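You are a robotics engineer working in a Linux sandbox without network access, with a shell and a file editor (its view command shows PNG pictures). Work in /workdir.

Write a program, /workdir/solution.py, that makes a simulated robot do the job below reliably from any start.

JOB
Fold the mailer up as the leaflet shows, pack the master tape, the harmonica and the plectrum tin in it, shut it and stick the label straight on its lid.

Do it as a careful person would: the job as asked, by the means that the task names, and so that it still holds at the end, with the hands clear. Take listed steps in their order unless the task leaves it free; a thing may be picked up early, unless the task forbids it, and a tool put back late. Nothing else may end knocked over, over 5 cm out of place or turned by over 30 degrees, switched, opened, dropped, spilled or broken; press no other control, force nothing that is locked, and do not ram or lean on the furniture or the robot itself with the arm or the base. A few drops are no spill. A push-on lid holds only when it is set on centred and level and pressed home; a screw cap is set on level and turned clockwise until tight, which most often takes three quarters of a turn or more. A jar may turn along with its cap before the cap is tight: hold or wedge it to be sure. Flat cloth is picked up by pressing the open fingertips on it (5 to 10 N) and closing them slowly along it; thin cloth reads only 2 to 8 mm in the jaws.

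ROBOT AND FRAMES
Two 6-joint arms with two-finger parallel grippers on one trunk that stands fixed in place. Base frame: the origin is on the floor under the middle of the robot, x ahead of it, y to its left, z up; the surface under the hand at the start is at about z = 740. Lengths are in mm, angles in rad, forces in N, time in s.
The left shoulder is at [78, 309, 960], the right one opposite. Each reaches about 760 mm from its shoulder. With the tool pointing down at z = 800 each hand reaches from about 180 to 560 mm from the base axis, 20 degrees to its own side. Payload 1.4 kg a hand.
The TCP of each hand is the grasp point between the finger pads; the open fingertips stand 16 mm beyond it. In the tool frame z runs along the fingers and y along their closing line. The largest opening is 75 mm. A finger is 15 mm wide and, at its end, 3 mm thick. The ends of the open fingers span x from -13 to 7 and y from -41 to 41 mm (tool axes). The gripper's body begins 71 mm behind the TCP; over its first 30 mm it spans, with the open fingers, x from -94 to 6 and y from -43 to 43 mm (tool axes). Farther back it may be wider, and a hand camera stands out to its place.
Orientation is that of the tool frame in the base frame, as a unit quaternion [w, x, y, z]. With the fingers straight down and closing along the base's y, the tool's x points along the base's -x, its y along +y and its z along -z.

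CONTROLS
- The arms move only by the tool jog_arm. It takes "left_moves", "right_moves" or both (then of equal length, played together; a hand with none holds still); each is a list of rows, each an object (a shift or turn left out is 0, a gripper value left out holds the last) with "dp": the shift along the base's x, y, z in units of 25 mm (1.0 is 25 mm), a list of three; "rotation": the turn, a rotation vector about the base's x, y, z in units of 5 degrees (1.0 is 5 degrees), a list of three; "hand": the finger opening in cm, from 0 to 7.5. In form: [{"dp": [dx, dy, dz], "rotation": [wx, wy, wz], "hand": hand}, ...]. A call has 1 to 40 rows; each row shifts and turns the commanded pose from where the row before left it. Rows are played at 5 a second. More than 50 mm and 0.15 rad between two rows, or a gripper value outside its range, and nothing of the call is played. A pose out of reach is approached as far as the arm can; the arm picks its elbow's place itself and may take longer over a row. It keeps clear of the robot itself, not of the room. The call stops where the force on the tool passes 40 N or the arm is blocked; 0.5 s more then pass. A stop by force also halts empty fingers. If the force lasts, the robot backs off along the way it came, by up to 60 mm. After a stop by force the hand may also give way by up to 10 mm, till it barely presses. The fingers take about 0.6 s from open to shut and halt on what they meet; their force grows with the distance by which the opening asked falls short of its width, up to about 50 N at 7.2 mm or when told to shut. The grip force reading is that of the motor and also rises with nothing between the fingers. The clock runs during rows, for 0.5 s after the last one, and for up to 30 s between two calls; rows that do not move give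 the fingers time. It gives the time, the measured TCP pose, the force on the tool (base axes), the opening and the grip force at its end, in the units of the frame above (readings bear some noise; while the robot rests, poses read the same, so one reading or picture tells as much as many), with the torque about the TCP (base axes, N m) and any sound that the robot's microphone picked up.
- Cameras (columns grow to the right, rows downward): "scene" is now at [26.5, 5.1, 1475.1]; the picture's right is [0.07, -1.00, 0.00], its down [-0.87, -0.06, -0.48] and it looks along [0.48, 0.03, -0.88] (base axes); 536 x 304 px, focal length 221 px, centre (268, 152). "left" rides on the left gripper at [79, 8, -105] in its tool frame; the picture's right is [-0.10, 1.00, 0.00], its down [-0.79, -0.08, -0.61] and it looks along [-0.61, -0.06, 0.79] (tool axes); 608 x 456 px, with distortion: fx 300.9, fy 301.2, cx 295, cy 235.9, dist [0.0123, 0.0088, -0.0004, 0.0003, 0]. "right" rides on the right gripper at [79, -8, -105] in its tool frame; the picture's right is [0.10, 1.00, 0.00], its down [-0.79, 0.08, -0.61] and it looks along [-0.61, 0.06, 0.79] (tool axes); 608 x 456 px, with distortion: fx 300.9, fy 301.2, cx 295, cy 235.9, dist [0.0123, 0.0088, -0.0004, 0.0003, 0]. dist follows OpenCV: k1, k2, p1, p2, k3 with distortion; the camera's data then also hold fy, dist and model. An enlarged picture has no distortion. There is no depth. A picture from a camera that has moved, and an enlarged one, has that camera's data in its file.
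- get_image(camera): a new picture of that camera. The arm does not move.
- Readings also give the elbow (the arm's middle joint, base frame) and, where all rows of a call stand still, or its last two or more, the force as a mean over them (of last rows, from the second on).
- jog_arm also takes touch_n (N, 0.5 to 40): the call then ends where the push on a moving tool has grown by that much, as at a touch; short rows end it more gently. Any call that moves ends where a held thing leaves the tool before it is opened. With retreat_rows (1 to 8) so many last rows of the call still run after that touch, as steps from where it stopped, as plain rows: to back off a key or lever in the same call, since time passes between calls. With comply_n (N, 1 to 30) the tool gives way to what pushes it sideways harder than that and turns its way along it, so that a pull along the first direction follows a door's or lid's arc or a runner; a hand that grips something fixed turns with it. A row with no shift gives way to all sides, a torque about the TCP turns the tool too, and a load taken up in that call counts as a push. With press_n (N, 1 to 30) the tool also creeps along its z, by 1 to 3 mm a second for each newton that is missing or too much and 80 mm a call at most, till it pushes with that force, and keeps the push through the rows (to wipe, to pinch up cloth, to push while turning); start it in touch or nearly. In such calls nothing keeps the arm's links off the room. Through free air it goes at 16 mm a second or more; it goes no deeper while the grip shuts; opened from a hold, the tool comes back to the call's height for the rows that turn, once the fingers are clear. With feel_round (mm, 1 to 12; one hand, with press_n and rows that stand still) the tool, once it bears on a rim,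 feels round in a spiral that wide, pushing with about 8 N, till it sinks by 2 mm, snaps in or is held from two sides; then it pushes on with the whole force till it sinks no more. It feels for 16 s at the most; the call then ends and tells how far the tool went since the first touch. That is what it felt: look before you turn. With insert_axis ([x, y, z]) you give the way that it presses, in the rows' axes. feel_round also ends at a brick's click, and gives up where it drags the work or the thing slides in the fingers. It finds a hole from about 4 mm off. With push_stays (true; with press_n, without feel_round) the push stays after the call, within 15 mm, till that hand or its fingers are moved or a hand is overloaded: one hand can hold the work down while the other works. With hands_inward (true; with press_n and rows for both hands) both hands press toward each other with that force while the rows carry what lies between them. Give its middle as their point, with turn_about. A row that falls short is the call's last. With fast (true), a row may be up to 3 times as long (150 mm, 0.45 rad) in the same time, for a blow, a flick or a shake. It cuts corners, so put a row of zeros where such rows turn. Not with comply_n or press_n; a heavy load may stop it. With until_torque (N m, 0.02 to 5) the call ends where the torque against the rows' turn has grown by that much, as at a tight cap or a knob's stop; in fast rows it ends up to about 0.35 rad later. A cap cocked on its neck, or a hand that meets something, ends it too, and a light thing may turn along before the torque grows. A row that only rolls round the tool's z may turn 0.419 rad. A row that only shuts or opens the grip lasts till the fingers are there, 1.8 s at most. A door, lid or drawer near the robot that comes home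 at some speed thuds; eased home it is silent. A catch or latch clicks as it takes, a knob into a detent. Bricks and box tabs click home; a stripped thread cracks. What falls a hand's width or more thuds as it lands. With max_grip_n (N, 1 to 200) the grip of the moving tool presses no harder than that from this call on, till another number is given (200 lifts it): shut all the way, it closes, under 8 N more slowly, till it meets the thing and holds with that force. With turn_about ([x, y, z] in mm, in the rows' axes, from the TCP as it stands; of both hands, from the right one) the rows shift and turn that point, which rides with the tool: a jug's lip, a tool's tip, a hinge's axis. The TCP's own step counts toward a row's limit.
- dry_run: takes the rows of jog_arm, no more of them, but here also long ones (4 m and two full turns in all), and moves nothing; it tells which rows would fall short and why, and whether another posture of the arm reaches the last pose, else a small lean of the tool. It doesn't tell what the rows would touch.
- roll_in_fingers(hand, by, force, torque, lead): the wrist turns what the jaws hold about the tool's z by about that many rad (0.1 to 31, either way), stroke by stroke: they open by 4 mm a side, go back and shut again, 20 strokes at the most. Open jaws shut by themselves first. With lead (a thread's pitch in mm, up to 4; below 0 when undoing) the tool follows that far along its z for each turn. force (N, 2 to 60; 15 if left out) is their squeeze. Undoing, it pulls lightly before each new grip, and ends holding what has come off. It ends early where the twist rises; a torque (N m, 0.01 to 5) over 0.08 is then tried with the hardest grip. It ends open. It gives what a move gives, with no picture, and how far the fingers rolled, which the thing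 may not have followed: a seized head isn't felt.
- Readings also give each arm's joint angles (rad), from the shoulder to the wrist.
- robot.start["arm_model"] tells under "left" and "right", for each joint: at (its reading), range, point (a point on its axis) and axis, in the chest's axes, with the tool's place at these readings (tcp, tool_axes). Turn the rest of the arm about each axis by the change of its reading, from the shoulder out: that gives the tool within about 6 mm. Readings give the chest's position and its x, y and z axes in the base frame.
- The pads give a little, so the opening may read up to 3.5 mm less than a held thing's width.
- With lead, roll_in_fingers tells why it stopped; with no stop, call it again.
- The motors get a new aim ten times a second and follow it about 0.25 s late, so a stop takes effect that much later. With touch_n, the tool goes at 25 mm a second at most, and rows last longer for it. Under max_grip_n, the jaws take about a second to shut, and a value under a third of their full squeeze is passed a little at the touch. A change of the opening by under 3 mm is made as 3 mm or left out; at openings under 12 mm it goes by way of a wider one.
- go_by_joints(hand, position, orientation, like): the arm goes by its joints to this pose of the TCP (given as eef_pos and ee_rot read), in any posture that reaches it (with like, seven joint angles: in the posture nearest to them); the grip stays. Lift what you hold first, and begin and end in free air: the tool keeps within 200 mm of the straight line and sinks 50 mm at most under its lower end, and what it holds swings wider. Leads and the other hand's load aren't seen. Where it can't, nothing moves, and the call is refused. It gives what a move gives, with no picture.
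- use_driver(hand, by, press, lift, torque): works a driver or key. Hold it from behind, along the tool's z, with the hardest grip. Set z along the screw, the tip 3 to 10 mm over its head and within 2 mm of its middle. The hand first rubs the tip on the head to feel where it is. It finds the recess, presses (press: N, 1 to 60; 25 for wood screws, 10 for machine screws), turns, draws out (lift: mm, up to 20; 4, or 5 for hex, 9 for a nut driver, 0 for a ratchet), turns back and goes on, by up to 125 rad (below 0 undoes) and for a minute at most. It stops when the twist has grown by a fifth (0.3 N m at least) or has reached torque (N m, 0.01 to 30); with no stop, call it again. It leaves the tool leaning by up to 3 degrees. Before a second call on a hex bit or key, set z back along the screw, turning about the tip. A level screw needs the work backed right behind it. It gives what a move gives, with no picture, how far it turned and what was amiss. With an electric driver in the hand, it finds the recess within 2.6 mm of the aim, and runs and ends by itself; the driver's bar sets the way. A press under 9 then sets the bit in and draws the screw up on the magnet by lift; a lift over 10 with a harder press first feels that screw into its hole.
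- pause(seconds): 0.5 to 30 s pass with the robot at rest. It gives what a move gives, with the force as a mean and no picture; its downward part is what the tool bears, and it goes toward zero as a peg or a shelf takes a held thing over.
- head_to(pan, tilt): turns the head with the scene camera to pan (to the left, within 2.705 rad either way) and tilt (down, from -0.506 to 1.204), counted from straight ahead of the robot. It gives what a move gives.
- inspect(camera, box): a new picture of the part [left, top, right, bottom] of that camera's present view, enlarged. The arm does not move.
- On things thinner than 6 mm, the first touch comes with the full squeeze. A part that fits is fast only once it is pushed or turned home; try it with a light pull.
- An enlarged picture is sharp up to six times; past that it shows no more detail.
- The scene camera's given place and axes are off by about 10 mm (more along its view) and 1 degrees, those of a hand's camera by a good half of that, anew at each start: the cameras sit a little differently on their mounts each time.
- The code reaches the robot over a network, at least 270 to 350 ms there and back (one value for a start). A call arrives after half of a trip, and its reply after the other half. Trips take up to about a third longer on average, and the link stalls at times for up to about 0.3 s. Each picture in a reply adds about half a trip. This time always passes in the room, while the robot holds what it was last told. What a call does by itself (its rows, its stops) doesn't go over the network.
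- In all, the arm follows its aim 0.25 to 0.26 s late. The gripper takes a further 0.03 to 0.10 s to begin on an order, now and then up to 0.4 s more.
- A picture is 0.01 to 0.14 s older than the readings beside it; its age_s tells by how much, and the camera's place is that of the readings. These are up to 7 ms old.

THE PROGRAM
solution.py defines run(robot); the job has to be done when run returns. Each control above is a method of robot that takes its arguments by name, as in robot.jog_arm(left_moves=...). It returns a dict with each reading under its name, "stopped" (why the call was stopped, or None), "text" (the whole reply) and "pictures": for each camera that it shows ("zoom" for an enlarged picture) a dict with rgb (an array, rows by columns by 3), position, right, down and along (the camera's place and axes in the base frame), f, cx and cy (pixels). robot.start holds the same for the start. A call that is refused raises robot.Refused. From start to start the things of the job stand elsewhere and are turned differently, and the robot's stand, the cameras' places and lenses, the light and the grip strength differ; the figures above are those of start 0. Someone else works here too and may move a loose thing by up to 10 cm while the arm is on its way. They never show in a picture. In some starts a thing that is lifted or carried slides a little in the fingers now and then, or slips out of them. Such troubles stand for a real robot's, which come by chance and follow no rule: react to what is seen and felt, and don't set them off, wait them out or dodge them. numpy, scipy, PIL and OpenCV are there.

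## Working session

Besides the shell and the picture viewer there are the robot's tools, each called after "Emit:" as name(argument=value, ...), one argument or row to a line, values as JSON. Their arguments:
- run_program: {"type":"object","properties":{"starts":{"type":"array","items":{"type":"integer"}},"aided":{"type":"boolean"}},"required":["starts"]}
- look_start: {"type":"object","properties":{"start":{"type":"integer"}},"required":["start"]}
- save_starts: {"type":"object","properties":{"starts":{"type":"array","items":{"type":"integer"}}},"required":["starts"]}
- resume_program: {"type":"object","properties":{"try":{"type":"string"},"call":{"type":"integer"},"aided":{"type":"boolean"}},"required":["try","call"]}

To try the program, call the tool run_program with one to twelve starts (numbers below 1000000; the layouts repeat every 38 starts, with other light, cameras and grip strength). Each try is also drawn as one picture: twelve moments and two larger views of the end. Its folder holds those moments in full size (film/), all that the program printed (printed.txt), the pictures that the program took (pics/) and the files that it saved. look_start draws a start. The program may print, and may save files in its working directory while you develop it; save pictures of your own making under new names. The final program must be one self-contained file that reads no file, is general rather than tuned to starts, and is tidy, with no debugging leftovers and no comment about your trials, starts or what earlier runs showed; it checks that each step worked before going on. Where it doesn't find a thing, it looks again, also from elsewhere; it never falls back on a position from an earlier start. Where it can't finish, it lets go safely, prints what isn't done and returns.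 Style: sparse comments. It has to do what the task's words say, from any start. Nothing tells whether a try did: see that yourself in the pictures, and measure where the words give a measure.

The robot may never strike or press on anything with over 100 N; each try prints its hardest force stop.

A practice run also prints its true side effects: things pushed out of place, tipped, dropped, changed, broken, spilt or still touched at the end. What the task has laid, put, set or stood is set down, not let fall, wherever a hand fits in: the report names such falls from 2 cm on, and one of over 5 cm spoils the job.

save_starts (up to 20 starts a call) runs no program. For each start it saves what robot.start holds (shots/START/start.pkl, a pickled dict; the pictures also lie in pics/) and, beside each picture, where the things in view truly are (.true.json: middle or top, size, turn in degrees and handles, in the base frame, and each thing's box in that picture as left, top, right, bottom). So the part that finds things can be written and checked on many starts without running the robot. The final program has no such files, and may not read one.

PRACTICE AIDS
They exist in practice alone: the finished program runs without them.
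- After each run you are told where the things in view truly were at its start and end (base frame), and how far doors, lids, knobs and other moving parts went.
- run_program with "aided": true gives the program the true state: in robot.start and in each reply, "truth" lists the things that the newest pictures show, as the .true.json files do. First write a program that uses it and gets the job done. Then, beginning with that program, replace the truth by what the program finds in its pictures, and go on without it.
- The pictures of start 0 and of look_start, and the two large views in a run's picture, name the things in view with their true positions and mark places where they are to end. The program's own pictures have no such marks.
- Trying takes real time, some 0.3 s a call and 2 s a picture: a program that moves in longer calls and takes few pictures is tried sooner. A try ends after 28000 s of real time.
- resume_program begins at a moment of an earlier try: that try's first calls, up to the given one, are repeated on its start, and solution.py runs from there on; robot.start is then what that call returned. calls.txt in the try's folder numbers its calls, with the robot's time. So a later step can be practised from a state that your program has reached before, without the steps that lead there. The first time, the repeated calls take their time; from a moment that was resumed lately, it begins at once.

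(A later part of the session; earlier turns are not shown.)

Emit:
run_program(
  starts=[204,209,152,153,154,155,156,157,158,159,160,161],
)

```text
start 204: the program ran to its end; ended at 1175 s after 505 calls; force stops 0; side effects: none; picture: runs/091_start204/film.png
truly, at the start (base frame, mm): mailer middle [368.0, 138.0, 741.0], turned -98.0 degrees; master tape middle [443.0, -218.0, 752.0], turned 114.0 degrees; mailer inside top [372.0, 137.0, 743.0], turned -98.0 degrees; harmonica middle [353.0, -252.0, 753.0], turned 107.0 degrees; plectrum tin middle [272.0, -283.0, 752.0], turned 117.0 degrees; label middle [389.0, 487.0, 815.0], turned -117.0 degrees; mailer front wall middle [277.0, 150.0, 741.0], turned to 0.0 degrees (shut 90.0, open 0.0); mailer right front ear middle [264.0, 46.0, 741.0], turned to -0.0 degrees (shut 90.0, open 0.0); mailer left front ear middle [293.0, 254.0, 741.0], turned to -0.0 degrees (shut 90.0, open 0.0); mailer right outer wall middle [352.0, 20.0, 741.0], turned to -0.0 degrees (shut 90.0, open 0.0); mailer left outer wall middle [384.0, 256.0, 741.0], turned to -0.0 degrees (shut 90.0, open 0.0); mailer back wall middle [460.0, 125.0, 741.0], turned to -0.0 degrees (shut 90.0, open 0.0); mailer right wall top middle [347.0, -19.0, 741.0], turned to 0.0 degrees (shut 90.0, open 0.0); mailer left wall top middle [390.0, 294.0, 741.0], turned to 0.0 degrees (shut 90.0, open 0.0); mailer right back ear middle [444.0, 21.0, 741.0], turned to 0.0 degrees (shut 90.0, open 0.0); mailer left back ear middle [472.0, 229.0, 741.0], turned to 0.0 degrees (shut 90.0, open 0.0)
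truly, at the end (base frame, mm): mailer middle [424.0, -26.0, 741.0], turned -93.0 degrees; label middle [426.0, -46.0, 812.0], turned -93.0 degrees; purple post tray middle [361.0, -253.0, 746.0], turned 111.0 degrees; mailer right wall top middle [420.0, -106.0, 813.0], turned to 79.1 degrees (shut 90.0, open 0.0); mailer right front ear middle [388.0, -105.0, 776.0], turned to 89.6 degrees (shut 90.0, open 0.0); mailer right outer wall middle [420.0, -110.0, 777.0], turned to 89.7 degrees (shut 90.0, open 0.0); mailer right inner wall middle [420.0, -103.0, 779.0], turned to 100.2 degrees (shut 90.0, open 0.0); mailer right lid wing middle [423.0, -94.0, 784.0], turned to 99.8 degrees (shut 90.0, open 0.0); mailer left wall top middle [428.0, 54.0, 813.0], turned to 81.4 degrees (shut 90.0, open 0.0); label feeder middle [423.0, 470.0, 777.0], turned -117.0 degrees; mailer left front ear middle [397.0, 55.0, 776.0], turned to 89.5 degrees (shut 90.0, open 0.0); mailer left outer wall middle [428.0, 57.0, 777.0], turned to 89.7 degrees (shut 90.0, open 0.0); mailer left inner wall middle [428.0, 50.0, 779.0], turned to 97.9 degrees (shut 90.0, open 0.0); mailer left lid wing middle [430.0, 43.0, 784.0], turned to 96.5 degrees (shut 90.0, open 0.0); mailer front wall middle [367.0, -23.0, 777.0], turned to 89.4 degrees (shut 90.0, open 0.0); mailer lid middle [425.0, -26.0, 810.0], turned to 91.5 degrees (shut 90.0, open 0.0)
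truly, parts that move: mailer front wall turns from 90 (shut) to 0 (open) degrees: 0 at the start, 0 to 141.3 on the way, 89.4 at the end; mailer right front ear turns from 90 (shut) to 0 (open) degrees: -0 at the start, -12.9 to 159.2 on the way, 89.6 at the end; mailer left front ear turns from 90 (shut) to 0 (open) degrees: -0 at the start, -12.9 to 163.1 on the way, 89.5 at the end; mailer right outer wall turns from 90 (shut) to 0 (open) degrees: -0 at the start, -0 to 90.4 on the way, 89.7 at the end; mailer left outer wall turns from 90 (shut) to 0 (open) degrees: -0 at the start, -0 to 90 on the way, 89.7 at the end; mailer back wall turns from 90 (shut) to 0 (open) degrees: -0 at the start, -0 to 140.7 on the way, 90.9 at the end; mailer right wall top turns from 90 (shut) to 0 (open) degrees: 0 at the start, 0 to 80 on the way, 79.1 at the end; mailer left wall top turns from 90 (shut) to 0 (open) degrees: 0 at the start, 0 to 91.7 on the way, 81.4 at the end
Trouble: a hand could not get to its aim
The mailer is folded, packed, shut and labelled.

start 209: the program ran to its end; ended at 1150 s after 507 calls; force stops 0; side effects: none; picture: runs/091_start209/film.png
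truly, at the start (base frame, mm): mailer middle [370.0, 55.0, 741.0], turned -37.0 degrees; master tape middle [313.0, -231.0, 752.0], turned -114.0 degrees; mailer inside top [373.0, 58.0, 743.0], turned -37.0 degrees; harmonica middle [398.0, -275.0, 753.0], turned -121.0 degrees; plectrum tin middle [476.0, -314.0, 752.0], turned -111.0 degrees; label middle [380.0, 438.0, 815.0], turned -88.0 degrees; mailer left outer wall middle [275.0, 126.0, 741.0], turned to -0.0 degrees (shut 90.0, open 0.0); mailer front wall middle [316.0, -19.0, 741.0], turned to 0.0 degrees (shut 90.0, open 0.0); mailer left front ear middle [232.0, 45.0, 741.0], turned to -0.0 degrees (shut 90.0, open 0.0); mailer left wall top middle [244.0, 149.0, 741.0], turned to 0.0 degrees (shut 90.0, open 0.0); mailer back wall middle [425.0, 129.0, 741.0], turned to -0.0 degrees (shut 90.0, open 0.0); mailer left back ear middle [340.0, 190.0, 741.0], turned to 0.0 degrees (shut 90.0, open 0.0); mailer left inner wall middle [213.0, 172.0, 741.0], turned to 0.0 degrees (shut 90.0, open 0.0); mailer right outer wall middle [466.0, -16.0, 741.0], turned to -0.0 degrees (shut 90.0, open 0.0); mailer right front ear middle [401.0, -81.0, 741.0], turned to -0.0 degrees (shut 90.0, open 0.0); mailer right back ear middle [509.0, 65.0, 741.0], turned to 0.0 degrees (shut 90.0, open 0.0)
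truly, at the end (base frame, mm): mailer middle [379.0, -35.0, 741.0], turned -98.0 degrees; label middle [378.0, -57.0, 812.0], turned -98.0 degrees; mailer right wall top middle [368.0, -115.0, 813.0], turned to 79.5 degrees (shut 90.0, open 0.0); purple post tray middle [391.0, -271.0, 746.0], turned -117.0 degrees; mailer right front ear middle [336.0, -110.0, 776.0], turned to 89.5 degrees (shut 90.0, open 0.0); mailer right outer wall middle [367.0, -118.0, 777.0], turned to 89.7 degrees (shut 90.0, open 0.0); mailer right inner wall middle [368.0, -111.0, 779.0], turned to 99.9 degrees (shut 90.0, open 0.0); mailer right lid wing middle [371.0, -102.0, 784.0], turned to 100.3 degrees (shut 90.0, open 0.0); label feeder middle [418.0, 439.0, 777.0], turned -88.0 degrees; mailer lid middle [379.0, -36.0, 810.0], turned to 91.5 degrees (shut 90.0, open 0.0); mailer left wall top middle [390.0, 44.0, 813.0], turned to 81.9 degrees (shut 90.0, open 0.0); mailer front wall middle [323.0, -28.0, 777.0], turned to 89.4 degrees (shut 90.0, open 0.0); mailer tuck flap middle [326.0, -28.0, 776.0], turned to 88.2 degrees (shut 90.0, open 0.0); mailer left outer wall middle [391.0, 47.0, 777.0], turned to 89.7 degrees (shut 90.0, open 0.0); mailer left inner wall middle [390.0, 40.0, 779.0], turned to 97.4 degrees (shut 90.0, open 0.0); mailer left lid wing middle [391.0, 33.0, 784.0], turned to 96.3 degrees (shut 90.0, open 0.0)
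truly, parts that move: mailer left outer wall turns from 90 (shut) to 0 (open) degrees: -0 at the start, -0 to 90.1 on the way, 89.7 at the end; mailer front wall turns from 90 (shut) to 0 (open) degrees: 0 at the start, -0.1 to 135.8 on the way, 89.4 at the end; mailer left front ear turns from 90 (shut) to 0 (open) degrees: -0 at the start, -2.4 to 169.1 on the way, 89.5 at the end; mailer left wall top turns from 90 (shut) to 0 (open) degrees: 0 at the start, 0 to 98 on the way, 81.9 at the end; mailer back wall turns from 90 (shut) to 0 (open) degrees: -0 at the start, -0 to 141.7 on the way, 90.9 at the end; mailer left back ear turns from 90 (shut) to 0 (open) degrees: 0 at the start, -13.7 to 160.4 on the way, 89.5 at the end; mailer left inner wall turns from 90 (shut) to 0 (open) degrees: 0 at the start, 0 to 107.4 on the way, 97.4 at the end; mailer right outer wall turns from 90 (shut) to 0 (open) degrees: -0 at the start, -0 to 90.4 on the way, 89.7 at the end
The mailer is folded, packed, shut and labelled.

start 152: the program ran to its end; ended at 1064 s after 482 calls; force stops 0; side effects: none; picture: runs/091_start152/film.png
truly, at the start (base frame, mm): mailer middle [412.0, 32.0, 741.0], turned -125.0 degrees; master tape middle [385.0, -328.0, 752.0], turned -75.0 degrees; mailer inside top [415.0, 30.0, 743.0], turned -125.0 degrees; harmonica middle [478.0, -308.0, 753.0], turned -82.0 degrees; plectrum tin middle [563.0, -289.0, 752.0], turned -72.0 degrees; label middle [466.0, 350.0, 815.0], turned -84.0 degrees; mailer front wall middle [337.0, 85.0, 741.0], turned to 0.0 degrees (shut 90.0, open 0.0); mailer left front ear middle [398.0, 171.0, 741.0], turned to -0.0 degrees (shut 90.0, open 0.0); mailer right front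 ear middle [278.0, -2.0, 741.0], turned to -0.0 degrees (shut 90.0, open 0.0); mailer left outer wall middle [480.0, 130.0, 741.0], turned to -0.0 degrees (shut 90.0, open 0.0); mailer right outer wall middle [344.0, -65.0, 741.0], turned to -0.0 degrees (shut 90.0, open 0.0); mailer left wall top middle [502.0, 162.0, 741.0], turned to 0.0 degrees (shut 90.0, open 0.0); mailer right wall top middle [322.0, -97.0, 741.0], turned to 0.0 degrees (shut 90.0, open 0.0); mailer back wall middle [488.0, -20.0, 741.0], turned to -0.0 degrees (shut 90.0, open 0.0); mailer left inner wall middle [524.0, 194.0, 741.0], turned to 0.0 degrees (shut 90.0, open 0.0); mailer left back ear middle [547.0, 67.0, 741.0], turned to 0.0 degrees (shut 90.0, open 0.0)
truly, at the end (base frame, mm): mailer middle [412.0, -58.0, 741.0], turned -93.0 degrees; label middle [413.0, -80.0, 812.0], turned -93.0 degrees; mailer right wall top middle [408.0, -139.0, 813.0], turned to 79.4 degrees (shut 90.0, open 0.0); mailer right front ear middle [377.0, -137.0, 776.0], turned to 89.9 degrees (shut 90.0, open 0.0); mailer right outer wall middle [408.0, -142.0, 777.0], turned to 89.7 degrees (shut 90.0, open 0.0); mailer right inner wall middle [409.0, -135.0, 779.0], turned to 99.9 degrees (shut 90.0, open 0.0); mailer right lid wing middle [411.0, -127.0, 784.0], turned to 96.5 degrees (shut 90.0, open 0.0); purple post tray middle [467.0, -318.0, 746.0], turned -79.0 degrees; mailer lid middle [413.0, -59.0, 810.0], turned to 91.5 degrees (shut 90.0, open 0.0); mailer front wall middle [355.0, -56.0, 777.0], turned to 89.4 degrees (shut 90.0, open 0.0); mailer tuck flap middle [358.0, -56.0, 776.0], turned to 88.1 degrees (shut 90.0, open 0.0); label feeder middle [504.0, 354.0, 777.0], turned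 -84.0 degrees; mailer left wall top middle [416.0, 22.0, 813.0], turned to 82.1 degrees (shut 90.0, open 0.0); mailer left front ear middle [384.0, 23.0, 776.0], turned to 89.5 degrees (shut 90.0, open 0.0); mailer back wall middle [468.0, -61.0, 777.0], turned to 90.9 degrees (shut 90.0, open 0.0); mailer left outer wall middle [416.0, 25.0, 777.0], turned to 89.7 degrees (shut 90.0, open 0.0)
truly, parts that move: mailer front wall turns from 90 (shut) to 0 (open) degrees: 0 at the start, 0 to 140 on the way, 89.4 at the end; mailer left front ear turns from 90 (shut) to 0 (open) degrees: -0 at the start, -10 to 170.7 on the way, 89.5 at the end; mailer right front ear turns from 90 (shut) to 0 (open) degrees: -0 at the start, -10 to 164.3 on the way, 89.9 at the end; mailer left outer wall turns from 90 (shut) to 0 (open) degrees: -0 at the start, -0.2 to 90 on the way, 89.7 at the end; mailer right outer wall turns from 90 (shut) to 0 (open) degrees: -0 at the start, -0 to 90.3 on the way, 89.7 at the end; mailer left wall top turns from 90 (shut) to 0 (open) degrees: 0 at the start, 0 to 98.2 on the way, 82.1 at the end; mailer right wall top turns from 90 (shut) to 0 (open) degrees: 0 at the start, 0 to 80.7 on the way, 79.4 at the end; mailer back wall turns from 90 (shut) to 0 (open) degrees: -0 at the start, -0 to 141.4 on the way, 90.9 at the end
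The mailer is folded, packed, shut and labelled.

start 153: the program ran to its end; ended at 1047 s after 463 calls; force stops 0; side effects: none; picture: runs/091_start153/film.png
truly, at the start (base frame, mm): mailer middle [523.0, 64.0, 741.0], turned 143.0 degrees; master tape middle [421.0, -339.0, 752.0], turned -113.0 degrees; mailer inside top [521.0, 61.0, 743.0], turned 143.0 degrees; harmonica middle [507.0, -381.0, 753.0], turned -120.0 degrees; plectrum tin middle [585.0, -420.0, 752.0], turned -110.0 degrees; label middle [532.0, 345.0, 815.0], turned -90.0 degrees; mailer right inner wall middle [366.0, 182.0, 741.0], turned to 0.0 degrees (shut 90.0, open 0.0); label feeder middle [570.0, 345.0, 777.0], turned -90.0 degrees; purple post tray middle [500.0, -378.0, 746.0], turned -116.0 degrees; mailer right wall top middle [397.0, 159.0, 741.0], turned to 0.0 degrees (shut 90.0, open 0.0); mailer right front ear middle [493.0, 200.0, 741.0], turned to -0.0 degrees (shut 90.0, open 0.0); mailer right outer wall middle [428.0, 136.0, 741.0], turned to -0.0 degrees (shut 90.0, open 0.0); mailer right back ear middle [384.0, 55.0, 741.0], turned to 0.0 degrees (shut 90.0, open 0.0)
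truly, at the end (base frame, mm): mailer middle [395.0, -64.0, 741.0], turned -94.0 degrees; label middle [394.0, -87.0, 812.0], turned -95.0 degrees; mailer right wall top middle [389.0, -144.0, 813.0], turned to 79.7 degrees (shut 90.0, open 0.0); mailer right front ear middle [358.0, -141.0, 776.0], turned to 89.9 degrees (shut 90.0, open 0.0); mailer right outer wall middle [389.0, -147.0, 777.0], turned to 89.7 degrees (shut 90.0, open 0.0); mailer right inner wall middle [390.0, -140.0, 779.0], turned to 99.6 degrees (shut 90.0, open 0.0); mailer right lid wing middle [392.0, -131.0, 784.0], turned to 100.4 degrees (shut 90.0, open 0.0); mailer lid middle [396.0, -64.0, 810.0], turned to 91.4 degrees (shut 90.0, open 0.0); mailer front wall middle [339.0, -60.0, 777.0], turned to 89.3 degrees (shut 90.0, open 0.0); mailer tuck flap middle [342.0, -60.0, 776.0], turned to 88.2 degrees (shut 90.0, open 0.0); purple post tray middle [482.0, -375.0, 746.0], turned -116.0 degrees; mailer left wall top middle [401.0, 16.0, 813.0], turned to 82.8 degrees (shut 90.0, open 0.0); mailer left front ear middle [370.0, 18.0, 776.0], turned to 89.5 degrees (shut 90.0, open 0.0); mailer back wall middle [451.0, -68.0, 777.0], turned to 91.0 degrees (shut 90.0, open 0.0); mailer left outer wall middle [401.0, 19.0, 777.0], turned to 89.7 degrees (shut 90.0, open 0.0); mailer left inner wall middle [401.0, 12.0, 778.0], turned to 96.6 degrees (shut 90.0, open 0.0)
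truly, parts that move: mailer right inner wall turns from 90 (shut) to 0 (open) degrees: 0 at the start, 0 to 107.5 on the way, 99.6 at the end; mailer right wall top turns from 90 (shut) to 0 (open) degrees: 0 at the start, 0 to 80.6 on the way, 79.7 at the end; mailer right front ear turns from 90 (shut) to 0 (open) degrees: -0 at the start, -2.4 to 162.4 on the way, 89.9 at the end; mailer right outer wall turns from 90 (shut) to 0 (open) degrees: -0 at the start, -0 to 90.4 on the way, 89.7 at the end; mailer right back ear turns from 90 (shut) to 0 (open) degrees: 0 at the start, -12.9 to 160.3 on the way, 89.8 at the end; mailer tuck flap turns from 90 (shut) to 0 (open) degrees: -0 at the start, -1.3 to 114.4 on the way, 88.2 at the end; mailer back wall turns from 90 (shut) to 0 (open) degrees: -0 at the start, -0 to 141.3 on the way, 91 at the end; mailer right lid wing turns from 90 (shut) to 0 (open) degrees: 0 at the start, 0 to 172 on the way, 100.4 at the end
The mailer is folded, packed, shut and labelled.

start 154: the program ran to its end; ended at 997 s after 459 calls; force stops 0; side effects: none; picture: runs/091_start154/film.png
truly, at the start (base frame, mm): mailer middle [410.0, 28.0, 741.0], turned -125.0 degrees; master tape middle [493.0, -308.0, 752.0], turned 83.0 degrees; mailer inside top [414.0, 26.0, 743.0], turned -125.0 degrees; harmonica middle [398.0, -292.0, 753.0], turned 76.0 degrees; plectrum tin middle [313.0, -277.0, 752.0], turned 86.0 degrees; label middle [425.0, 464.0, 815.0], turned -97.0 degrees; mailer front wall middle [335.0, 81.0, 741.0], turned to 0.0 degrees (shut 90.0, open 0.0); mailer right front ear middle [276.0, -6.0, 741.0], turned to -0.0 degrees (shut 90.0, open 0.0); mailer left front ear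 middle [397.0, 167.0, 741.0], turned to -0.0 degrees (shut 90.0, open 0.0); mailer right outer wall middle [342.0, -69.0, 741.0], turned to -0.0 degrees (shut 90.0, open 0.0); mailer right wall top middle [320.0, -101.0, 741.0], turned to 0.0 degrees (shut 90.0, open 0.0); mailer right inner wall middle [298.0, -132.0, 741.0], turned to 0.0 degrees (shut 90.0, open 0.0); purple post tray middle [406.0, -293.0, 746.0], turned 80.0 degrees; mailer left outer wall middle [479.0, 126.0, 741.0], turned to -0.0 degrees (shut 90.0, open 0.0); mailer right back ear middle [424.0, -110.0, 741.0], turned to 0.0 degrees (shut 90.0, open 0.0); mailer back wall middle [486.0, -25.0, 741.0], turned to -0.0 degrees (shut 90.0, open 0.0)
truly, at the end (base frame, mm): mailer middle [410.0, -56.0, 741.0], turned -93.0 degrees; label middle [410.0, -77.0, 812.0], turned -93.0 degrees; mailer right wall top middle [406.0, -136.0, 813.0], turned to 77.4 degrees (shut 90.0, open 0.0); mailer right front ear middle [375.0, -135.0, 776.0], turned to 89.6 degrees (shut 90.0, open 0.0); purple post tray middle [406.0, -293.0, 746.0], turned 80.0 degrees; mailer right outer wall middle [406.0, -140.0, 777.0], turned to 89.7 degrees (shut 90.0, open 0.0); mailer right inner wall middle [406.0, -133.0, 779.0], turned to 101.9 degrees (shut 90.0, open 0.0); mailer right lid wing middle [409.0, -124.0, 784.0], turned to 100.3 degrees (shut 90.0, open 0.0); mailer lid middle [411.0, -56.0, 810.0], turned to 91.4 degrees (shut 90.0, open 0.0); mailer front wall middle [354.0, -53.0, 777.0], turned to 89.4 degrees (shut 90.0, open 0.0); mailer tuck flap middle [357.0, -53.0, 776.0], turned to 88.2 degrees (shut 90.0, open 0.0); label feeder middle [463.0, 459.0, 777.0], turned -97.0 degrees; mailer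 left wall top middle [415.0, 24.0, 813.0], turned to 82.4 degrees (shut 90.0, open 0.0); mailer left front ear middle [383.0, 25.0, 776.0], turned to 89.5 degrees (shut 90.0, open 0.0); mailer back wall middle [466.0, -59.0, 777.0], turned to 91.0 degrees (shut 90.0, open 0.0); mailer left outer wall middle [415.0, 27.0, 777.0], turned to 89.7 degrees (shut 90.0, open 0.0)
truly, parts that move: mailer front wall turns from 90 (shut) to 0 (open) degrees: 0 at the start, 0 to 137.7 on the way, 89.4 at the end; mailer right front ear turns from 90 (shut) to 0 (open) degrees: -0 at the start, -5.5 to 165.3 on the way, 89.6 at the end; mailer left front ear turns from 90 (shut) to 0 (open) degrees: -0 at the start, -5.5 to 166.2 on the way, 89.5 at the end; mailer right outer wall turns from 90 (shut) to 0 (open) degrees: -0 at the start, -0 to 90.4 on the way, 89.7 at the end; mailer right wall top turns from 90 (shut) to 0 (open) degrees: 0 at the start, 0 to 79.7 on the way, 77.4 at the end; mailer right inner wall turns from 90 (shut) to 0 (open) degrees: 0 at the start, 0 to 111.9 on the way, 101.9 at the end; mailer left outer wall turns from 90 (shut) to 0 (open) degrees: -0 at the start, -0 to 89.9 on the way, 89.7 at the end; mailer right back ear turns from 90 (shut) to 0 (open) degrees: 0 at the start, -13.1 to 159.2 on the way, 89.5 at the end
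The mailer is folded, packed, shut and labelled.

start 155: the program ran to its end; ended at 1113 s after 505 calls; force stops 0; side effects: none; picture: runs/091_start155/film.png
truly, at the start (base frame, mm): mailer middle [357.0, 145.0, 741.0], turned -119.0 degrees; master tape middle [324.0, -187.0, 752.0], turned -171.0 degrees; mailer inside top [360.0, 143.0, 743.0], turned -119.0 degrees; harmonica middle [335.0, -283.0, 753.0], turned -178.0 degrees; plectrum tin middle [344.0, -369.0, 752.0], turned -168.0 degrees; label middle [421.0, 443.0, 815.0], turned -91.0 degrees; mailer front wall middle [277.0, 190.0, 741.0], turned to 0.0 degrees (shut 90.0, open 0.0); mailer right front ear middle [226.0, 98.0, 741.0], turned to -0.0 degrees (shut 90.0, open 0.0); purple post tray middle [334.0, -275.0, 746.0], turned -174.0 degrees; mailer right outer wall middle [298.0, 41.0, 741.0], turned to -0.0 degrees (shut 90.0, open 0.0); mailer right wall top middle [279.0, 7.0, 741.0], turned to 0.0 degrees (shut 90.0, open 0.0); mailer back wall middle [437.0, 99.0, 741.0], turned to -0.0 degrees (shut 90.0, open 0.0); mailer left front ear middle [330.0, 281.0, 741.0], turned to -0.0 degrees (shut 90.0, open 0.0); mailer right back ear middle [384.0, 9.0, 741.0], turned to 0.0 degrees (shut 90.0, open 0.0); mailer left outer wall middle [415.0, 248.0, 741.0], turned to -0.0 degrees (shut 90.0, open 0.0); mailer right inner wall middle [261.0, -26.0, 741.0], turned to 0.0 degrees (shut 90.0, open 0.0)
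truly, at the end (base frame, mm): mailer middle [405.0, -13.0, 741.0], turned -93.0 degrees; label middle [410.0, -33.0, 812.0], turned -92.0 degrees; purple post tray middle [341.0, -269.0, 746.0], turned -175.0 degrees; mailer right wall top middle [401.0, -93.0, 813.0], turned to 78.5 degrees (shut 90.0, open 0.0); mailer right front ear middle [369.0, -91.0, 776.0], turned to 89.6 degrees (shut 90.0, open 0.0); mailer right outer wall middle [401.0, -96.0, 777.0], turned to 89.7 degrees (shut 90.0, open 0.0); mailer right inner wall middle [401.0, -89.0, 779.0], turned to 100.8 degrees (shut 90.0, open 0.0); mailer right lid wing middle [403.0, -80.0, 784.0], turned to 99.1 degrees (shut 90.0, open 0.0); mailer left wall top middle [408.0, 68.0, 813.0], turned to 83.4 degrees (shut 90.0, open 0.0); mailer left front ear middle [377.0, 69.0, 776.0], turned to 89.5 degrees (shut 90.0, open 0.0); mailer left outer wall middle [408.0, 71.0, 777.0], turned to 89.6 degrees (shut 90.0, open 0.0); mailer left inner wall middle [408.0, 64.0, 778.0], turned to 96.0 degrees (shut 90.0, open 0.0); mailer left lid wing middle [410.0, 57.0, 784.0], turned to 95.7 degrees (shut 90.0, open 0.0); label feeder middle [459.0, 442.0, 777.0], turned -91.0 degrees; mailer lid middle [405.0, -13.0, 810.0], turned to 91.4 degrees (shut 90.0, open 0.0); mailer front wall middle [348.0, -10.0, 777.0], turned to 89.4 degrees (shut 90.0, open 0.0)
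truly, parts that move: mailer front wall turns from 90 (shut) to 0 (open) degrees: 0 at the start, 0 to 136.7 on the way, 89.4 at the end; mailer right front ear turns from 90 (shut) to 0 (open) degrees: -0 at the start, -3.9 to 162.9 on the way, 89.6 at the end; mailer right outer wall turns from 90 (shut) to 0 (open) degrees: -0 at the start, -0 to 90.4 on the way, 89.7 at the end; mailer right wall top turns from 90 (shut) to 0 (open) degrees: 0 at the start, 0 to 79.5 on the way, 78.5 at the end; mailer back wall turns from 90 (shut) to 0 (open) degrees: -0 at the start, -0 to 141.4 on the way, 91 at the end; mailer left front ear turns from 90 (shut) to 0 (open) degrees: -0 at the start, -3.9 to 169.9 on the way, 89.5 at the end; mailer right back ear turns from 90 (shut) to 0 (open) degrees: 0 at the start, -13.1 to 155.8 on the way, 89.5 at the end; mailer left outer wall turns from 90 (shut) to 0 (open) degrees: -0 at the start, -0 to 89.9 on the way, 89.6 at the end
The mailer is folded, packed, shut and labelled.

start 156: the program ran to its end; ended at 1893 s after 822 calls; force stops 2, the hardest at 40 N; side effects: none; picture: runs/091_start156/film.png
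truly, at the start (base frame, mm): mailer middle [481.0, 92.0, 741.0], turned -72.0 degrees; master tape middle [472.0, -428.0, 752.0], turned 17.0 degrees; mailer inside top [485.0, 93.0, 743.0], turned -72.0 degrees; harmonica middle [449.0, -335.0, 753.0], turned 10.0 degrees; plectrum tin middle [428.0, -251.0, 752.0], turned 20.0 degrees; label middle [546.0, 451.0, 815.0], turned -119.0 degrees; purple post tray middle [451.0, -343.0, 746.0], turned 14.0 degrees; mailer right front ear middle [427.0, -36.0, 741.0], turned to -0.0 degrees (shut 90.0, open 0.0); mailer right inner wall middle [541.0, -95.0, 741.0], turned to 0.0 degrees (shut 90.0, open 0.0); mailer left inner wall middle [422.0, 279.0, 741.0], turned to 0.0 degrees (shut 90.0, open 0.0); mailer right wall top middle [529.0, -59.0, 741.0], turned to 0.0 degrees (shut 90.0, open 0.0); mailer right outer wall middle [517.0, -22.0, 741.0], turned to -0.0 degrees (shut 90.0, open 0.0); mailer left wall top middle [434.0, 242.0, 741.0], turned to 0.0 degrees (shut 90.0, open 0.0); mailer front wall middle [394.0, 64.0, 741.0], turned to 0.0 degrees (shut 90.0, open 0.0); label feeder middle [579.0, 433.0, 777.0], turned -119.0 degrees; mailer left front ear middle [363.0, 164.0, 741.0], turned to -0.0 degrees (shut 90.0, open 0.0)
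truly, at the end (base frame, mm): mailer middle [442.0, -67.0, 741.0], turned -92.0 degrees; label middle [441.0, -86.0, 812.0], turned -92.0 degrees; mailer right wall top middle [440.0, -147.0, 813.0], turned to 76.9 degrees (shut 90.0, open 0.0); mailer right front ear middle [408.0, -146.0, 776.0], turned to 89.5 degrees (shut 90.0, open 0.0); mailer right outer wall middle [440.0, -150.0, 777.0], turned to 89.7 degrees (shut 90.0, open 0.0); mailer right inner wall middle [440.0, -143.0, 779.0], turned to 102.3 degrees (shut 90.0, open 0.0); mailer right lid wing middle [442.0, -134.0, 784.0], turned to 99.3 degrees (shut 90.0, open 0.0); purple post tray middle [451.0, -343.0, 746.0], turned 14.0 degrees; mailer front wall middle [385.0, -65.0, 777.0], turned to 89.4 degrees (shut 90.0, open 0.0); mailer tuck flap middle [388.0, -65.0, 776.0], turned to 88.2 degrees (shut 90.0, open 0.0); mailer lid middle [443.0, -67.0, 810.0], turned to 91.4 degrees (shut 90.0, open 0.0); mailer left wall top middle [444.0, 14.0, 813.0], turned to 83.7 degrees (shut 90.0, open 0.0); mailer back wall middle [498.0, -68.0, 777.0], turned to 91.0 degrees (shut 90.0, open 0.0); mailer left front ear middle [413.0, 14.0, 776.0], turned to 89.5 degrees (shut 90.0, open 0.0); mailer left outer wall middle [444.0, 17.0, 777.0], turned to 89.6 degrees (shut 90.0, open 0.0); mailer left inner wall middle [444.0, 10.0, 778.0], turned to 95.6 degrees (shut 90.0, open 0.0)
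truly, parts that move: mailer right front ear turns from 90 (shut) to 0 (open) degrees: -0 at the start, -12.4 to 159.1 on the way, 89.5 at the end; mailer right inner wall turns from 90 (shut) to 0 (open) degrees: 0 at the start, 0 to 128.4 on the way, 102.3 at the end; mailer left inner wall turns from 90 (shut) to 0 (open) degrees: 0 at the start, -0.1 to 110.2 on the way, 95.6 at the end; mailer right wall top turns from 90 (shut) to 0 (open) degrees: 0 at the start, -14.3 to 79.5 on the way, 76.9 at the end; mailer right outer wall turns from 90 (shut) to 0 (open) degrees: -0 at the start, -0 to 93.4 on the way, 89.7 at the end; mailer left wall top turns from 90 (shut) to 0 (open) degrees: 0 at the start, 0 to 91.8 on the way, 83.7 at the end; mailer front wall turns from 90 (shut) to 0 (open) degrees: 0 at the start, -0.1 to 141.1 on the way, 89.4 at the end; mailer left front ear turns from 90 (shut) to 0 (open) degrees: -0 at the start, -12.4 to 165.7 on the way, 89.5 at the end
Trouble: stopped in row 24 (right hand): the force on the tool passed its limit at 40 N (the readings are from after the stop); the commanded pose is now the measured one
Trouble: the right wall did not click home
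Trouble: stopped in row 4 (right hand): the force on the tool passed its limit at 40 N (the readings are from after the stop); the commanded pose is now the measured one
Trouble: stopped in row 6 (right hand): the arm was blocked; the commanded pose is now the measured one
Trouble: the right wall did not click home
Trouble: stopped in row 7 (right hand): the arm was blocked; the commanded pose is now the measured one
The mailer is folded, packed, shut and labelled.

start 157: the program ran to its end; ended at 1096 s after 477 calls; force stops 0; side effects: none; picture: runs/091_start157/film.png
truly, at the start (base frame, mm): mailer middle [508.0, -2.0, 741.0], turned 41.0 degrees; master tape middle [488.0, -476.0, 752.0], turned -19.0 degrees; mailer inside top [506.0, 1.0, 743.0], turned 41.0 degrees; harmonica middle [525.0, -388.0, 753.0], turned -26.0 degrees; plectrum tin middle [558.0, -307.0, 752.0], turned -16.0 degrees; label middle [524.0, 390.0, 815.0], turned -116.0 degrees; mailer left lid wing middle [315.0, 71.0, 741.0], turned to 0.0 degrees (shut 90.0, open 0.0); mailer lid middle [389.0, 136.0, 741.0], turned to -0.0 degrees (shut 90.0, open 0.0); mailer left back ear middle [369.0, -2.0, 741.0], turned to 0.0 degrees (shut 90.0, open 0.0); mailer tuck flap middle [332.0, 202.0, 741.0], turned to -0.0 degrees (shut 90.0, open 0.0); mailer back wall middle [448.0, 68.0, 741.0], turned to -0.0 degrees (shut 90.0, open 0.0); mailer right lid wing middle [464.0, 200.0, 741.0], turned to 0.0 degrees (shut 90.0, open 0.0); mailer left outer wall middle [418.0, -80.0, 741.0], turned to -0.0 degrees (shut 90.0, open 0.0); mailer left wall top middle [389.0, -105.0, 741.0], turned to 0.0 degrees (shut 90.0, open 0.0); mailer right back ear middle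 [529.0, 135.0, 741.0], turned to 0.0 degrees (shut 90.0, open 0.0); mailer left inner wall middle [360.0, -130.0, 741.0], turned to 0.0 degrees (shut 90.0, open 0.0)
truly, at the end (base frame, mm): mailer middle [395.0, -61.0, 741.0], turned -92.0 degrees; label middle [395.0, -83.0, 812.0], turned -91.0 degrees; mailer right wall top middle [393.0, -141.0, 813.0], turned to 77.0 degrees (shut 90.0, open 0.0); mailer right front ear middle [361.0, -140.0, 776.0], turned to 89.9 degrees (shut 90.0, open 0.0); mailer right outer wall middle [393.0, -144.0, 777.0], turned to 89.8 degrees (shut 90.0, open 0.0); mailer right inner wall middle [393.0, -137.0, 779.0], turned to 102.2 degrees (shut 90.0, open 0.0); mailer right lid wing middle [395.0, -128.0, 784.0], turned to 100.0 degrees (shut 90.0, open 0.0); mailer lid middle [395.0, -61.0, 810.0], turned to 91.4 degrees (shut 90.0, open 0.0); mailer front wall middle [338.0, -59.0, 777.0], turned to 89.4 degrees (shut 90.0, open 0.0); mailer tuck flap middle [341.0, -59.0, 776.0], turned to 88.2 degrees (shut 90.0, open 0.0); mailer left wall top middle [397.0, 19.0, 813.0], turned to 81.9 degrees (shut 90.0, open 0.0); mailer left front ear middle [366.0, 20.0, 776.0], turned to 89.5 degrees (shut 90.0, open 0.0); mailer back wall middle [451.0, -62.0, 777.0], turned to 91.0 degrees (shut 90.0, open 0.0); mailer left outer wall middle [397.0, 23.0, 777.0], turned to 89.7 degrees (shut 90.0, open 0.0); mailer left inner wall middle [397.0, 16.0, 779.0], turned to 97.4 degrees (shut 90.0, open 0.0); mailer left lid wing middle [399.0, 8.0, 784.0], turned to 97.4 degrees (shut 90.0, open 0.0)
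truly, parts that move: mailer left lid wing turns from 90 (shut) to 0 (open) degrees: 0 at the start, -0.2 to 167.5 on the way, 97.4 at the end; mailer lid turns from 90 (shut) to 0 (open) degrees: -0 at the start, -7.1 to 91.4 on the way, 91.4 at the end; mailer left back ear turns from 90 (shut) to 0 (open) degrees: 0 at the start, -9.6 to 162.8 on the way, 89.5 at the end; mailer tuck flap turns from 90 (shut) to 0 (open) degrees: -0 at the start, -1.2 to 114.4 on the way, 88.2 at the end; mailer back wall turns from 90 (shut) to 0 (open) degrees: -0 at the start, -0 to 139.8 on the way, 91 at the end; mailer right lid wing turns from 90 (shut) to 0 (open) degrees: 0 at the start, 0 to 172 on the way, 100 at the end; mailer left outer wall turns from 90 (shut) to 0 (open) degrees: -0 at the start, -0.1 to 90.1 on the way, 89.7 at the end; mailer left wall top turns from 90 (shut) to 0 (open) degrees: 0 at the start, -0.2 to 95.2 on the way, 81.9 at the end
The mailer is folded, packed, shut and labelled.

start 158: the program ran to its end; ended at 1056 s after 471 calls; force stops 0; side effects: none; picture: runs/091_start158/film.png
truly, at the start (base frame, mm): mailer middle [339.0, -64.0, 741.0], turned -92.0 degrees; master tape middle [446.0, -345.0, 752.0], turned 130.0 degrees; mailer inside top [343.0, -64.0, 743.0], turned -92.0 degrees; harmonica middle [370.0, -403.0, 753.0], turned 123.0 degrees; plectrum tin middle [300.0, -455.0, 752.0], turned 133.0 degrees; label middle [417.0, 378.0, 815.0], turned -96.0 degrees; mailer left front ear middle [252.0, 44.0, 741.0], turned to -0.0 degrees (shut 90.0, open 0.0); mailer left outer wall middle [343.0, 55.0, 741.0], turned to -0.0 degrees (shut 90.0, open 0.0); mailer left wall top middle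 [344.0, 94.0, 741.0], turned to 0.0 degrees (shut 90.0, open 0.0); mailer front wall middle [247.0, -61.0, 741.0], turned to 0.0 degrees (shut 90.0, open 0.0); mailer left inner wall middle [345.0, 132.0, 741.0], turned to 0.0 degrees (shut 90.0, open 0.0); mailer left back ear middle [433.0, 38.0, 741.0], turned to 0.0 degrees (shut 90.0, open 0.0); mailer back wall middle [431.0, -67.0, 741.0], turned to -0.0 degrees (shut 90.0, open 0.0); mailer right front ear middle [245.0, -166.0, 741.0], turned to -0.0 degrees (shut 90.0, open 0.0); mailer right outer wall middle [335.0, -183.0, 741.0], turned to -0.0 degrees (shut 90.0, open 0.0); mailer left lid wing middle [524.0, 28.0, 741.0], turned to 0.0 degrees (shut 90.0, open 0.0)
truly, at the end (base frame, mm): mailer middle [394.0, -49.0, 741.0], turned -92.0 degrees; label middle [399.0, -68.0, 812.0], turned -92.0 degrees; mailer right wall top middle [391.0, -129.0, 813.0], turned to 78.9 degrees (shut 90.0, open 0.0); mailer right outer wall middle [391.0, -132.0, 777.0], turned to 89.7 degrees (shut 90.0, open 0.0); mailer right inner wall middle [391.0, -125.0, 779.0], turned to 100.4 degrees (shut 90.0, open 0.0); purple post tray middle [378.0, -400.0, 746.0], turned 127.0 degrees; mailer right lid wing middle [393.0, -116.0, 784.0], turned to 99.8 degrees (shut 90.0, open 0.0); label feeder middle [455.0, 375.0, 777.0], turned -96.0 degrees; mailer left wall top middle [397.0, 31.0, 813.0], turned to 83.4 degrees (shut 90.0, open 0.0); mailer lid middle [394.0, -49.0, 810.0], turned to 91.4 degrees (shut 90.0, open 0.0); mailer front wall middle [337.0, -47.0, 777.0], turned to 89.4 degrees (shut 90.0, open 0.0); mailer tuck flap middle [340.0, -47.0, 776.0], turned to 88.2 degrees (shut 90.0, open 0.0);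 mailer left front ear middle [365.0, 32.0, 776.0], turned to 89.7 degrees (shut 90.0, open 0.0); mailer left outer wall middle [397.0, 35.0, 777.0], turned to 89.7 degrees (shut 90.0, open 0.0); mailer left inner wall middle [397.0, 28.0, 778.0], turned to 96.0 degrees (shut 90.0, open 0.0); mailer left lid wing middle [398.0, 20.0, 784.0], turned to 96.5 degrees (shut 90.0, open 0.0)
truly, parts that move: mailer left front ear turns from 90 (shut) to 0 (open) degrees: -0 at the start, -0 to 164.9 on the way, 89.7 at the end; mailer left outer wall turns from 90 (shut) to 0 (open) degrees: -0 at the start, -0.2 to 90 on the way, 89.7 at the end; mailer left wall top turns from 90 (shut) to 0 (open) degrees: 0 at the start, 0 to 98.1 on the way, 83.4 at the end; mailer front wall turns from 90 (shut) to 0 (open) degrees: 0 at the start, 0 to 132.7 on the way, 89.4 at the end; mailer left inner wall turns from 90 (shut) to 0 (open) degrees: 0 at the start, 0 to 105.9 on the way, 96 at the end; mailer left back ear turns from 90 (shut) to 0 (open) degrees: 0 at the start, -12 to 152.7 on the way, 89.5 at the end; mailer back wall turns from 90 (shut) to 0 (open) degrees: -0 at the start, -0 to 140.9 on the way, 91 at the end; mailer right front ear turns from 90 (shut) to 0 (open) degrees: -0 at the start, -0 to 155.9 on the way, 89.5 at the end
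The mailer is folded, packed, shut and labelled.

start 159: the program ran to its end; ended at 1102 s after 475 calls; force stops 0; side effects: none; picture: runs/091_start159/film.png
truly, at the start (base frame, mm): mailer middle [384.0, 128.0, 741.0], turned -134.0 degrees; master tape middle [513.0, -234.0, 752.0], turned 91.0 degrees; mailer inside top [387.0, 125.0, 743.0], turned -134.0 degrees; harmonica middle [417.0, -230.0, 753.0], turned 84.0 degrees; plectrum tin middle [331.0, -226.0, 752.0], turned 94.0 degrees; label middle [471.0, 458.0, 815.0], turned -77.0 degrees; mailer front wall middle [319.0, 192.0, 741.0], turned to 0.0 degrees (shut 90.0, open 0.0); mailer left front ear middle [393.0, 266.0, 741.0], turned to -0.0 degrees (shut 90.0, open 0.0); mailer right back ear middle [376.0, -11.0, 741.0], turned to 0.0 degrees (shut 90.0, open 0.0); mailer right inner wall middle [248.0, -13.0, 741.0], turned to 0.0 degrees (shut 90.0, open 0.0); mailer right wall top middle [274.0, 15.0, 741.0], turned to 0.0 degrees (shut 90.0, open 0.0); mailer right lid wing middle [446.0, -70.0, 741.0], turned to 0.0 degrees (shut 90.0, open 0.0); mailer left outer wall middle [467.0, 213.0, 741.0], turned to -0.0 degrees (shut 90.0, open 0.0); mailer right front ear middle [246.0, 116.0, 741.0], turned to -0.0 degrees (shut 90.0, open 0.0); mailer right outer wall middle [301.0, 42.0, 741.0], turned to -0.0 degrees (shut 90.0, open 0.0); mailer left wall top middle [494.0, 241.0, 741.0], turned to 0.0 degrees (shut 90.0, open 0.0)
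truly, at the end (base frame, mm): mailer middle [411.0, -32.0, 741.0], turned -96.0 degrees; label middle [407.0, -55.0, 812.0], turned -97.0 degrees; mailer right wall top middle [402.0, -112.0, 813.0], turned to 79.7 degrees (shut 90.0, open 0.0); purple post tray middle [417.0, -231.0, 746.0], turned 88.0 degrees; mailer right front ear middle [371.0, -108.0, 776.0], turned to 89.7 degrees (shut 90.0, open 0.0); mailer right outer wall middle [402.0, -115.0, 777.0], turned to 89.7 degrees (shut 90.0, open 0.0); mailer right inner wall middle [403.0, -108.0, 779.0], turned to 99.6 degrees (shut 90.0, open 0.0); mailer right lid wing middle [406.0, -101.0, 784.0], turned to 97.0 degrees (shut 90.0, open 0.0); mailer left wall top middle [421.0, 47.0, 813.0], turned to 81.8 degrees (shut 90.0, open 0.0); mailer lid middle [412.0, -33.0, 810.0], turned to 91.5 degrees (shut 90.0, open 0.0); mailer left front ear middle [389.0, 51.0, 776.0], turned to 89.5 degrees (shut 90.0, open 0.0); mailer front wall middle [355.0, -26.0, 777.0], turned to 89.4 degrees (shut 90.0, open 0.0); mailer tuck flap middle [358.0, -26.0, 776.0], turned to 88.1 degrees (shut 90.0, open 0.0); mailer left outer wall middle [421.0, 50.0, 777.0], turned to 89.7 degrees (shut 90.0, open 0.0); mailer left inner wall middle [420.0, 43.0, 779.0], turned to 97.6 degrees (shut 90.0, open 0.0); mailer left lid wing middle [421.0, 35.0, 784.0], turned to 99.0 degrees (shut 90.0, open 0.0)
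truly, parts that move: mailer front wall turns from 90 (shut) to 0 (open) degrees: 0 at the start, 0 to 136.6 on the way, 89.4 at the end; mailer left front ear turns from 90 (shut) to 0 (open) degrees: -0 at the start, -3.7 to 164.6 on the way, 89.5 at the end; mailer right back ear turns from 90 (shut) to 0 (open) degrees: 0 at the start, -11.7 to 155.3 on the way, 89.5 at the end; mailer right inner wall turns from 90 (shut) to 0 (open) degrees: 0 at the start, -0.1 to 117.1 on the way, 99.6 at the end; mailer right wall top turns from 90 (shut) to 0 (open) degrees: 0 at the start, -0.1 to 81 on the way, 79.7 at the end; mailer right lid wing turns from 90 (shut) to 0 (open) degrees: 0 at the start, 0 to 166.8 on the way, 97 at the end; mailer left outer wall turns from 90 (shut) to 0 (open) degrees: -0 at the start, -0 to 90.1 on the way, 89.7 at the end; mailer right front ear turns from 90 (shut) to 0 (open) degrees: -0 at the start, -3.7 to 162.9 on the way, 89.7 at the end
The mailer is folded, packed, shut and labelled.

start 160: the program ran to its end; ended at 1178 s after 526 calls; force stops 0; side effects: none; picture: runs/091_start160/film.png
truly, at the start (base frame, mm): mailer middle [535.0, -99.0, 741.0], turned 33.0 degrees; master tape middle [584.0, -497.0, 752.0], turned 52.0 degrees; mailer inside top [532.0, -96.0, 743.0], turned 33.0 degrees; harmonica middle [512.0, -434.0, 753.0], turned 45.0 degrees; plectrum tin middle [447.0, -376.0, 752.0], turned 55.0 degrees; label middle [527.0, 312.0, 815.0], turned -125.0 degrees; mailer left lid wing middle [353.0, 1.0, 741.0], turned to 0.0 degrees (shut 90.0, open 0.0); mailer left back ear middle [397.0, -80.0, 741.0], turned to 0.0 degrees (shut 90.0, open 0.0); mailer tuck flap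 middle [389.0, 127.0, 741.0], turned to -0.0 degrees (shut 90.0, open 0.0); mailer lid middle [436.0, 54.0, 741.0], turned to -0.0 degrees (shut 90.0, open 0.0); mailer back wall middle [485.0, -22.0, 741.0], turned to -0.0 degrees (shut 90.0, open 0.0); mailer left wall top middle [402.0, -185.0, 741.0], turned to 0.0 degrees (shut 90.0, open 0.0); mailer left inner wall middle [370.0, -205.0, 741.0], turned to 0.0 degrees (shut 90.0, open 0.0); mailer left outer wall middle [434.0, -164.0, 741.0], turned to -0.0 degrees (shut 90.0, open 0.0); mailer right lid wing middle [519.0, 107.0, 741.0], turned to 0.0 degrees (shut 90.0, open 0.0); mailer right back ear middle [574.0, 34.0, 741.0], turned to 0.0 degrees (shut 90.0, open 0.0)
truly, at the end (base frame, mm): mailer middle [411.0, -40.0, 741.0], turned -91.0 degrees; label middle [411.0, -66.0, 812.0], turned -91.0 degrees; mailer right wall top middle [410.0, -120.0, 813.0], turned to 78.6 degrees (shut 90.0, open 0.0); mailer right front ear middle [378.0, -119.0, 776.0], turned to 89.8 degrees (shut 90.0, open 0.0); mailer right outer wall middle [410.0, -123.0, 777.0], turned to 89.7 degrees (shut 90.0, open 0.0); mailer right inner wall middle [410.0, -116.0, 779.0], turned to 100.7 degrees (shut 90.0, open 0.0); mailer right lid wing middle [412.0, -110.0, 784.0], turned to 94.4 degrees (shut 90.0, open 0.0); mailer front wall middle [354.0, -39.0, 777.0], turned to 89.4 degrees (shut 90.0, open 0.0); mailer lid middle [411.0, -40.0, 810.0], turned to 91.4 degrees (shut 90.0, open 0.0); mailer left wall top middle [412.0, 40.0, 813.0], turned to 80.8 degrees (shut 90.0, open 0.0); mailer tuck flap middle [357.0, -39.0, 776.0], turned to 88.2 degrees (shut 90.0, open 0.0); mailer left front ear middle [380.0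, 41.0, 776.0], turned to 89.5 degrees (shut 90.0, open 0.0); mailer left outer wall middle [412.0, 44.0, 777.0], turned to 89.7 degrees (shut 90.0, open 0.0); mailer left inner wall middle [412.0, 37.0, 779.0], turned to 98.5 degrees (shut 90.0, open 0.0); mailer left lid wing middle [413.0, 28.0, 784.0], turned to 97.8 degrees (shut 90.0, open 0.0); label feeder middle [559.0, 290.0, 777.0], turned -125.0 degrees
truly, parts that move: mailer left lid wing turns from 90 (shut) to 0 (open) degrees: 0 at the start, -4.8 to 168.4 on the way, 97.8 at the end; mailer left back ear turns from 90 (shut) to 0 (open) degrees: 0 at the start, -12.3 to 166 on the way, 89.5 at the end; mailer tuck flap turns from 90 (shut) to 0 (open) degrees: -0 at the start, -1.2 to 113.7 on the way, 88.2 at the end; mailer lid turns from 90 (shut) to 0 (open) degrees: -0 at the start, -7.3 to 91.4 on the way, 91.4 at the end; mailer back wall turns from 90 (shut) to 0 (open) degrees: -0 at the start, -0 to 141 on the way, 91 at the end; mailer left wall top turns from 90 (shut) to 0 (open) degrees: 0 at the start, -0.2 to 96.1 on the way, 80.8 at the end; mailer left inner wall turns from 90 (shut) to 0 (open) degrees: 0 at the start, 0 to 110.6 on the way, 98.5 at the end; mailer left outer wall turns from 90 (shut) to 0 (open) degrees: -0 at the start, -0 to 90.3 on the way, 89.7 at the end
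The mailer is folded, packed, shut and labelled.

start 161: the program ran to its end; ended at 1099 s after 486 calls; force stops 0; side effects: none; picture: runs/091_start161/film.png
truly, at the start (base frame, mm): mailer middle [386.0, 60.0, 741.0], turned -91.0 degrees; master tape middle [389.0, -382.0, 752.0], turned -97.0 degrees; mailer inside top [390.0, 60.0, 743.0], turned -91.0 degrees; harmonica middle [484.0, -398.0, 753.0], turned -104.0 degrees; plectrum tin middle [570.0, -413.0, 752.0], turned -94.0 degrees; label middle [417.0, 382.0, 815.0], turned -91.0 degrees; mailer front wall middle [294.0, 61.0, 741.0], turned to 0.0 degrees (shut 90.0, open 0.0); mailer left front ear middle [297.0, 167.0, 741.0], turned to -0.0 degrees (shut 90.0, open 0.0); mailer right front ear middle [294.0, -44.0, 741.0], turned to -0.0 degrees (shut 90.0, open 0.0); mailer left outer wall middle [388.0, 179.0, 741.0], turned to -0.0 degrees (shut 90.0, open 0.0); mailer right outer wall middle [384.0, -59.0, 741.0], turned to -0.0 degrees (shut 90.0, open 0.0); mailer left wall top middle [388.0, 218.0, 741.0], turned to 0.0 degrees (shut 90.0, open 0.0); mailer right wall top middle [384.0, -98.0, 741.0], turned to 0.0 degrees (shut 90.0, open 0.0); mailer back wall middle [478.0, 59.0, 741.0], turned to -0.0 degrees (shut 90.0, open 0.0); mailer left inner wall middle [389.0, 256.0, 741.0], turned to 0.0 degrees (shut 90.0, open 0.0); mailer right inner wall middle [383.0, -136.0, 741.0], turned to 0.0 degrees (shut 90.0, open 0.0)
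truly, at the end (base frame, mm): mailer middle [409.0, -85.0, 741.0], turned -94.0 degrees; label middle [411.0, -106.0, 812.0], turned -94.0 degrees; mailer right wall top middle [403.0, -165.0, 813.0], turned to 78.3 degrees (shut 90.0, open 0.0); mailer right front ear middle [372.0, -162.0, 776.0], turned to 89.5 degrees (shut 90.0, open 0.0); mailer right outer wall middle [403.0, -168.0, 777.0], turned to 89.7 degrees (shut 90.0, open 0.0); mailer right inner wall middle [404.0, -161.0, 779.0], turned to 101.0 degrees (shut 90.0, open 0.0); mailer right lid wing middle [406.0, -153.0, 784.0], turned to 99.0 degrees (shut 90.0, open 0.0); mailer front wall middle [352.0, -81.0, 777.0], turned to 89.4 degrees (shut 90.0, open 0.0); mailer lid middle [409.0, -85.0, 810.0], turned to 91.4 degrees (shut 90.0, open 0.0); mailer tuck flap middle [355.0, -81.0, 776.0], turned to 88.2 degrees (shut 90.0, open 0.0); label feeder middle [455.0, 382.0, 777.0], turned -91.0 degrees; purple post tray middle [457.0, -397.0, 746.0], turned -100.0 degrees; mailer back wall middle [465.0, -89.0, 777.0], turned to 91.0 degrees (shut 90.0, open 0.0); mailer left wall top middle [415.0, -5.0, 813.0], turned to 82.7 degrees (shut 90.0, open 0.0); mailer left front ear middle [383.0, -3.0, 776.0], turned to 89.5 degrees (shut 90.0, open 0.0); mailer left lid wing middle [416.0, -15.0, 784.0], turned to 94.7 degrees (shut 90.0, open 0.0)
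truly, parts that move: mailer front wall turns from 90 (shut) to 0 (open) degrees: 0 at the start, 0 to 140.7 on the way, 89.4 at the end; mailer left front ear turns from 90 (shut) to 0 (open) degrees: -0 at the start, -11.6 to 160.6 on the way, 89.5 at the end; mailer right front ear turns from 90 (shut) to 0 (open) degrees: -0 at the start, -11.6 to 169.4 on the way, 89.5 at the end; mailer left outer wall turns from 90 (shut) to 0 (open) degrees: -0 at the start, -0 to 90 on the way, 89.6 at the end; mailer right outer wall turns from 90 (shut) to 0 (open) degrees: -0 at the start, -0 to 90.3 on the way, 89.7 at the end; mailer left wall top turns from 90 (shut) to 0 (open) degrees: 0 at the start, 0 to 95.5 on the way, 82.7 at the end; mailer right wall top turns from 90 (shut) to 0 (open) degrees: 0 at the start, -0.1 to 79.7 on the way, 78.3 at the end; mailer back wall turns from 90 (shut) to 0 (open) degrees: -0 at the start, -0 to 140.6 on the way, 91 at the end
The mailer is folded, packed, shut and labelled.
```

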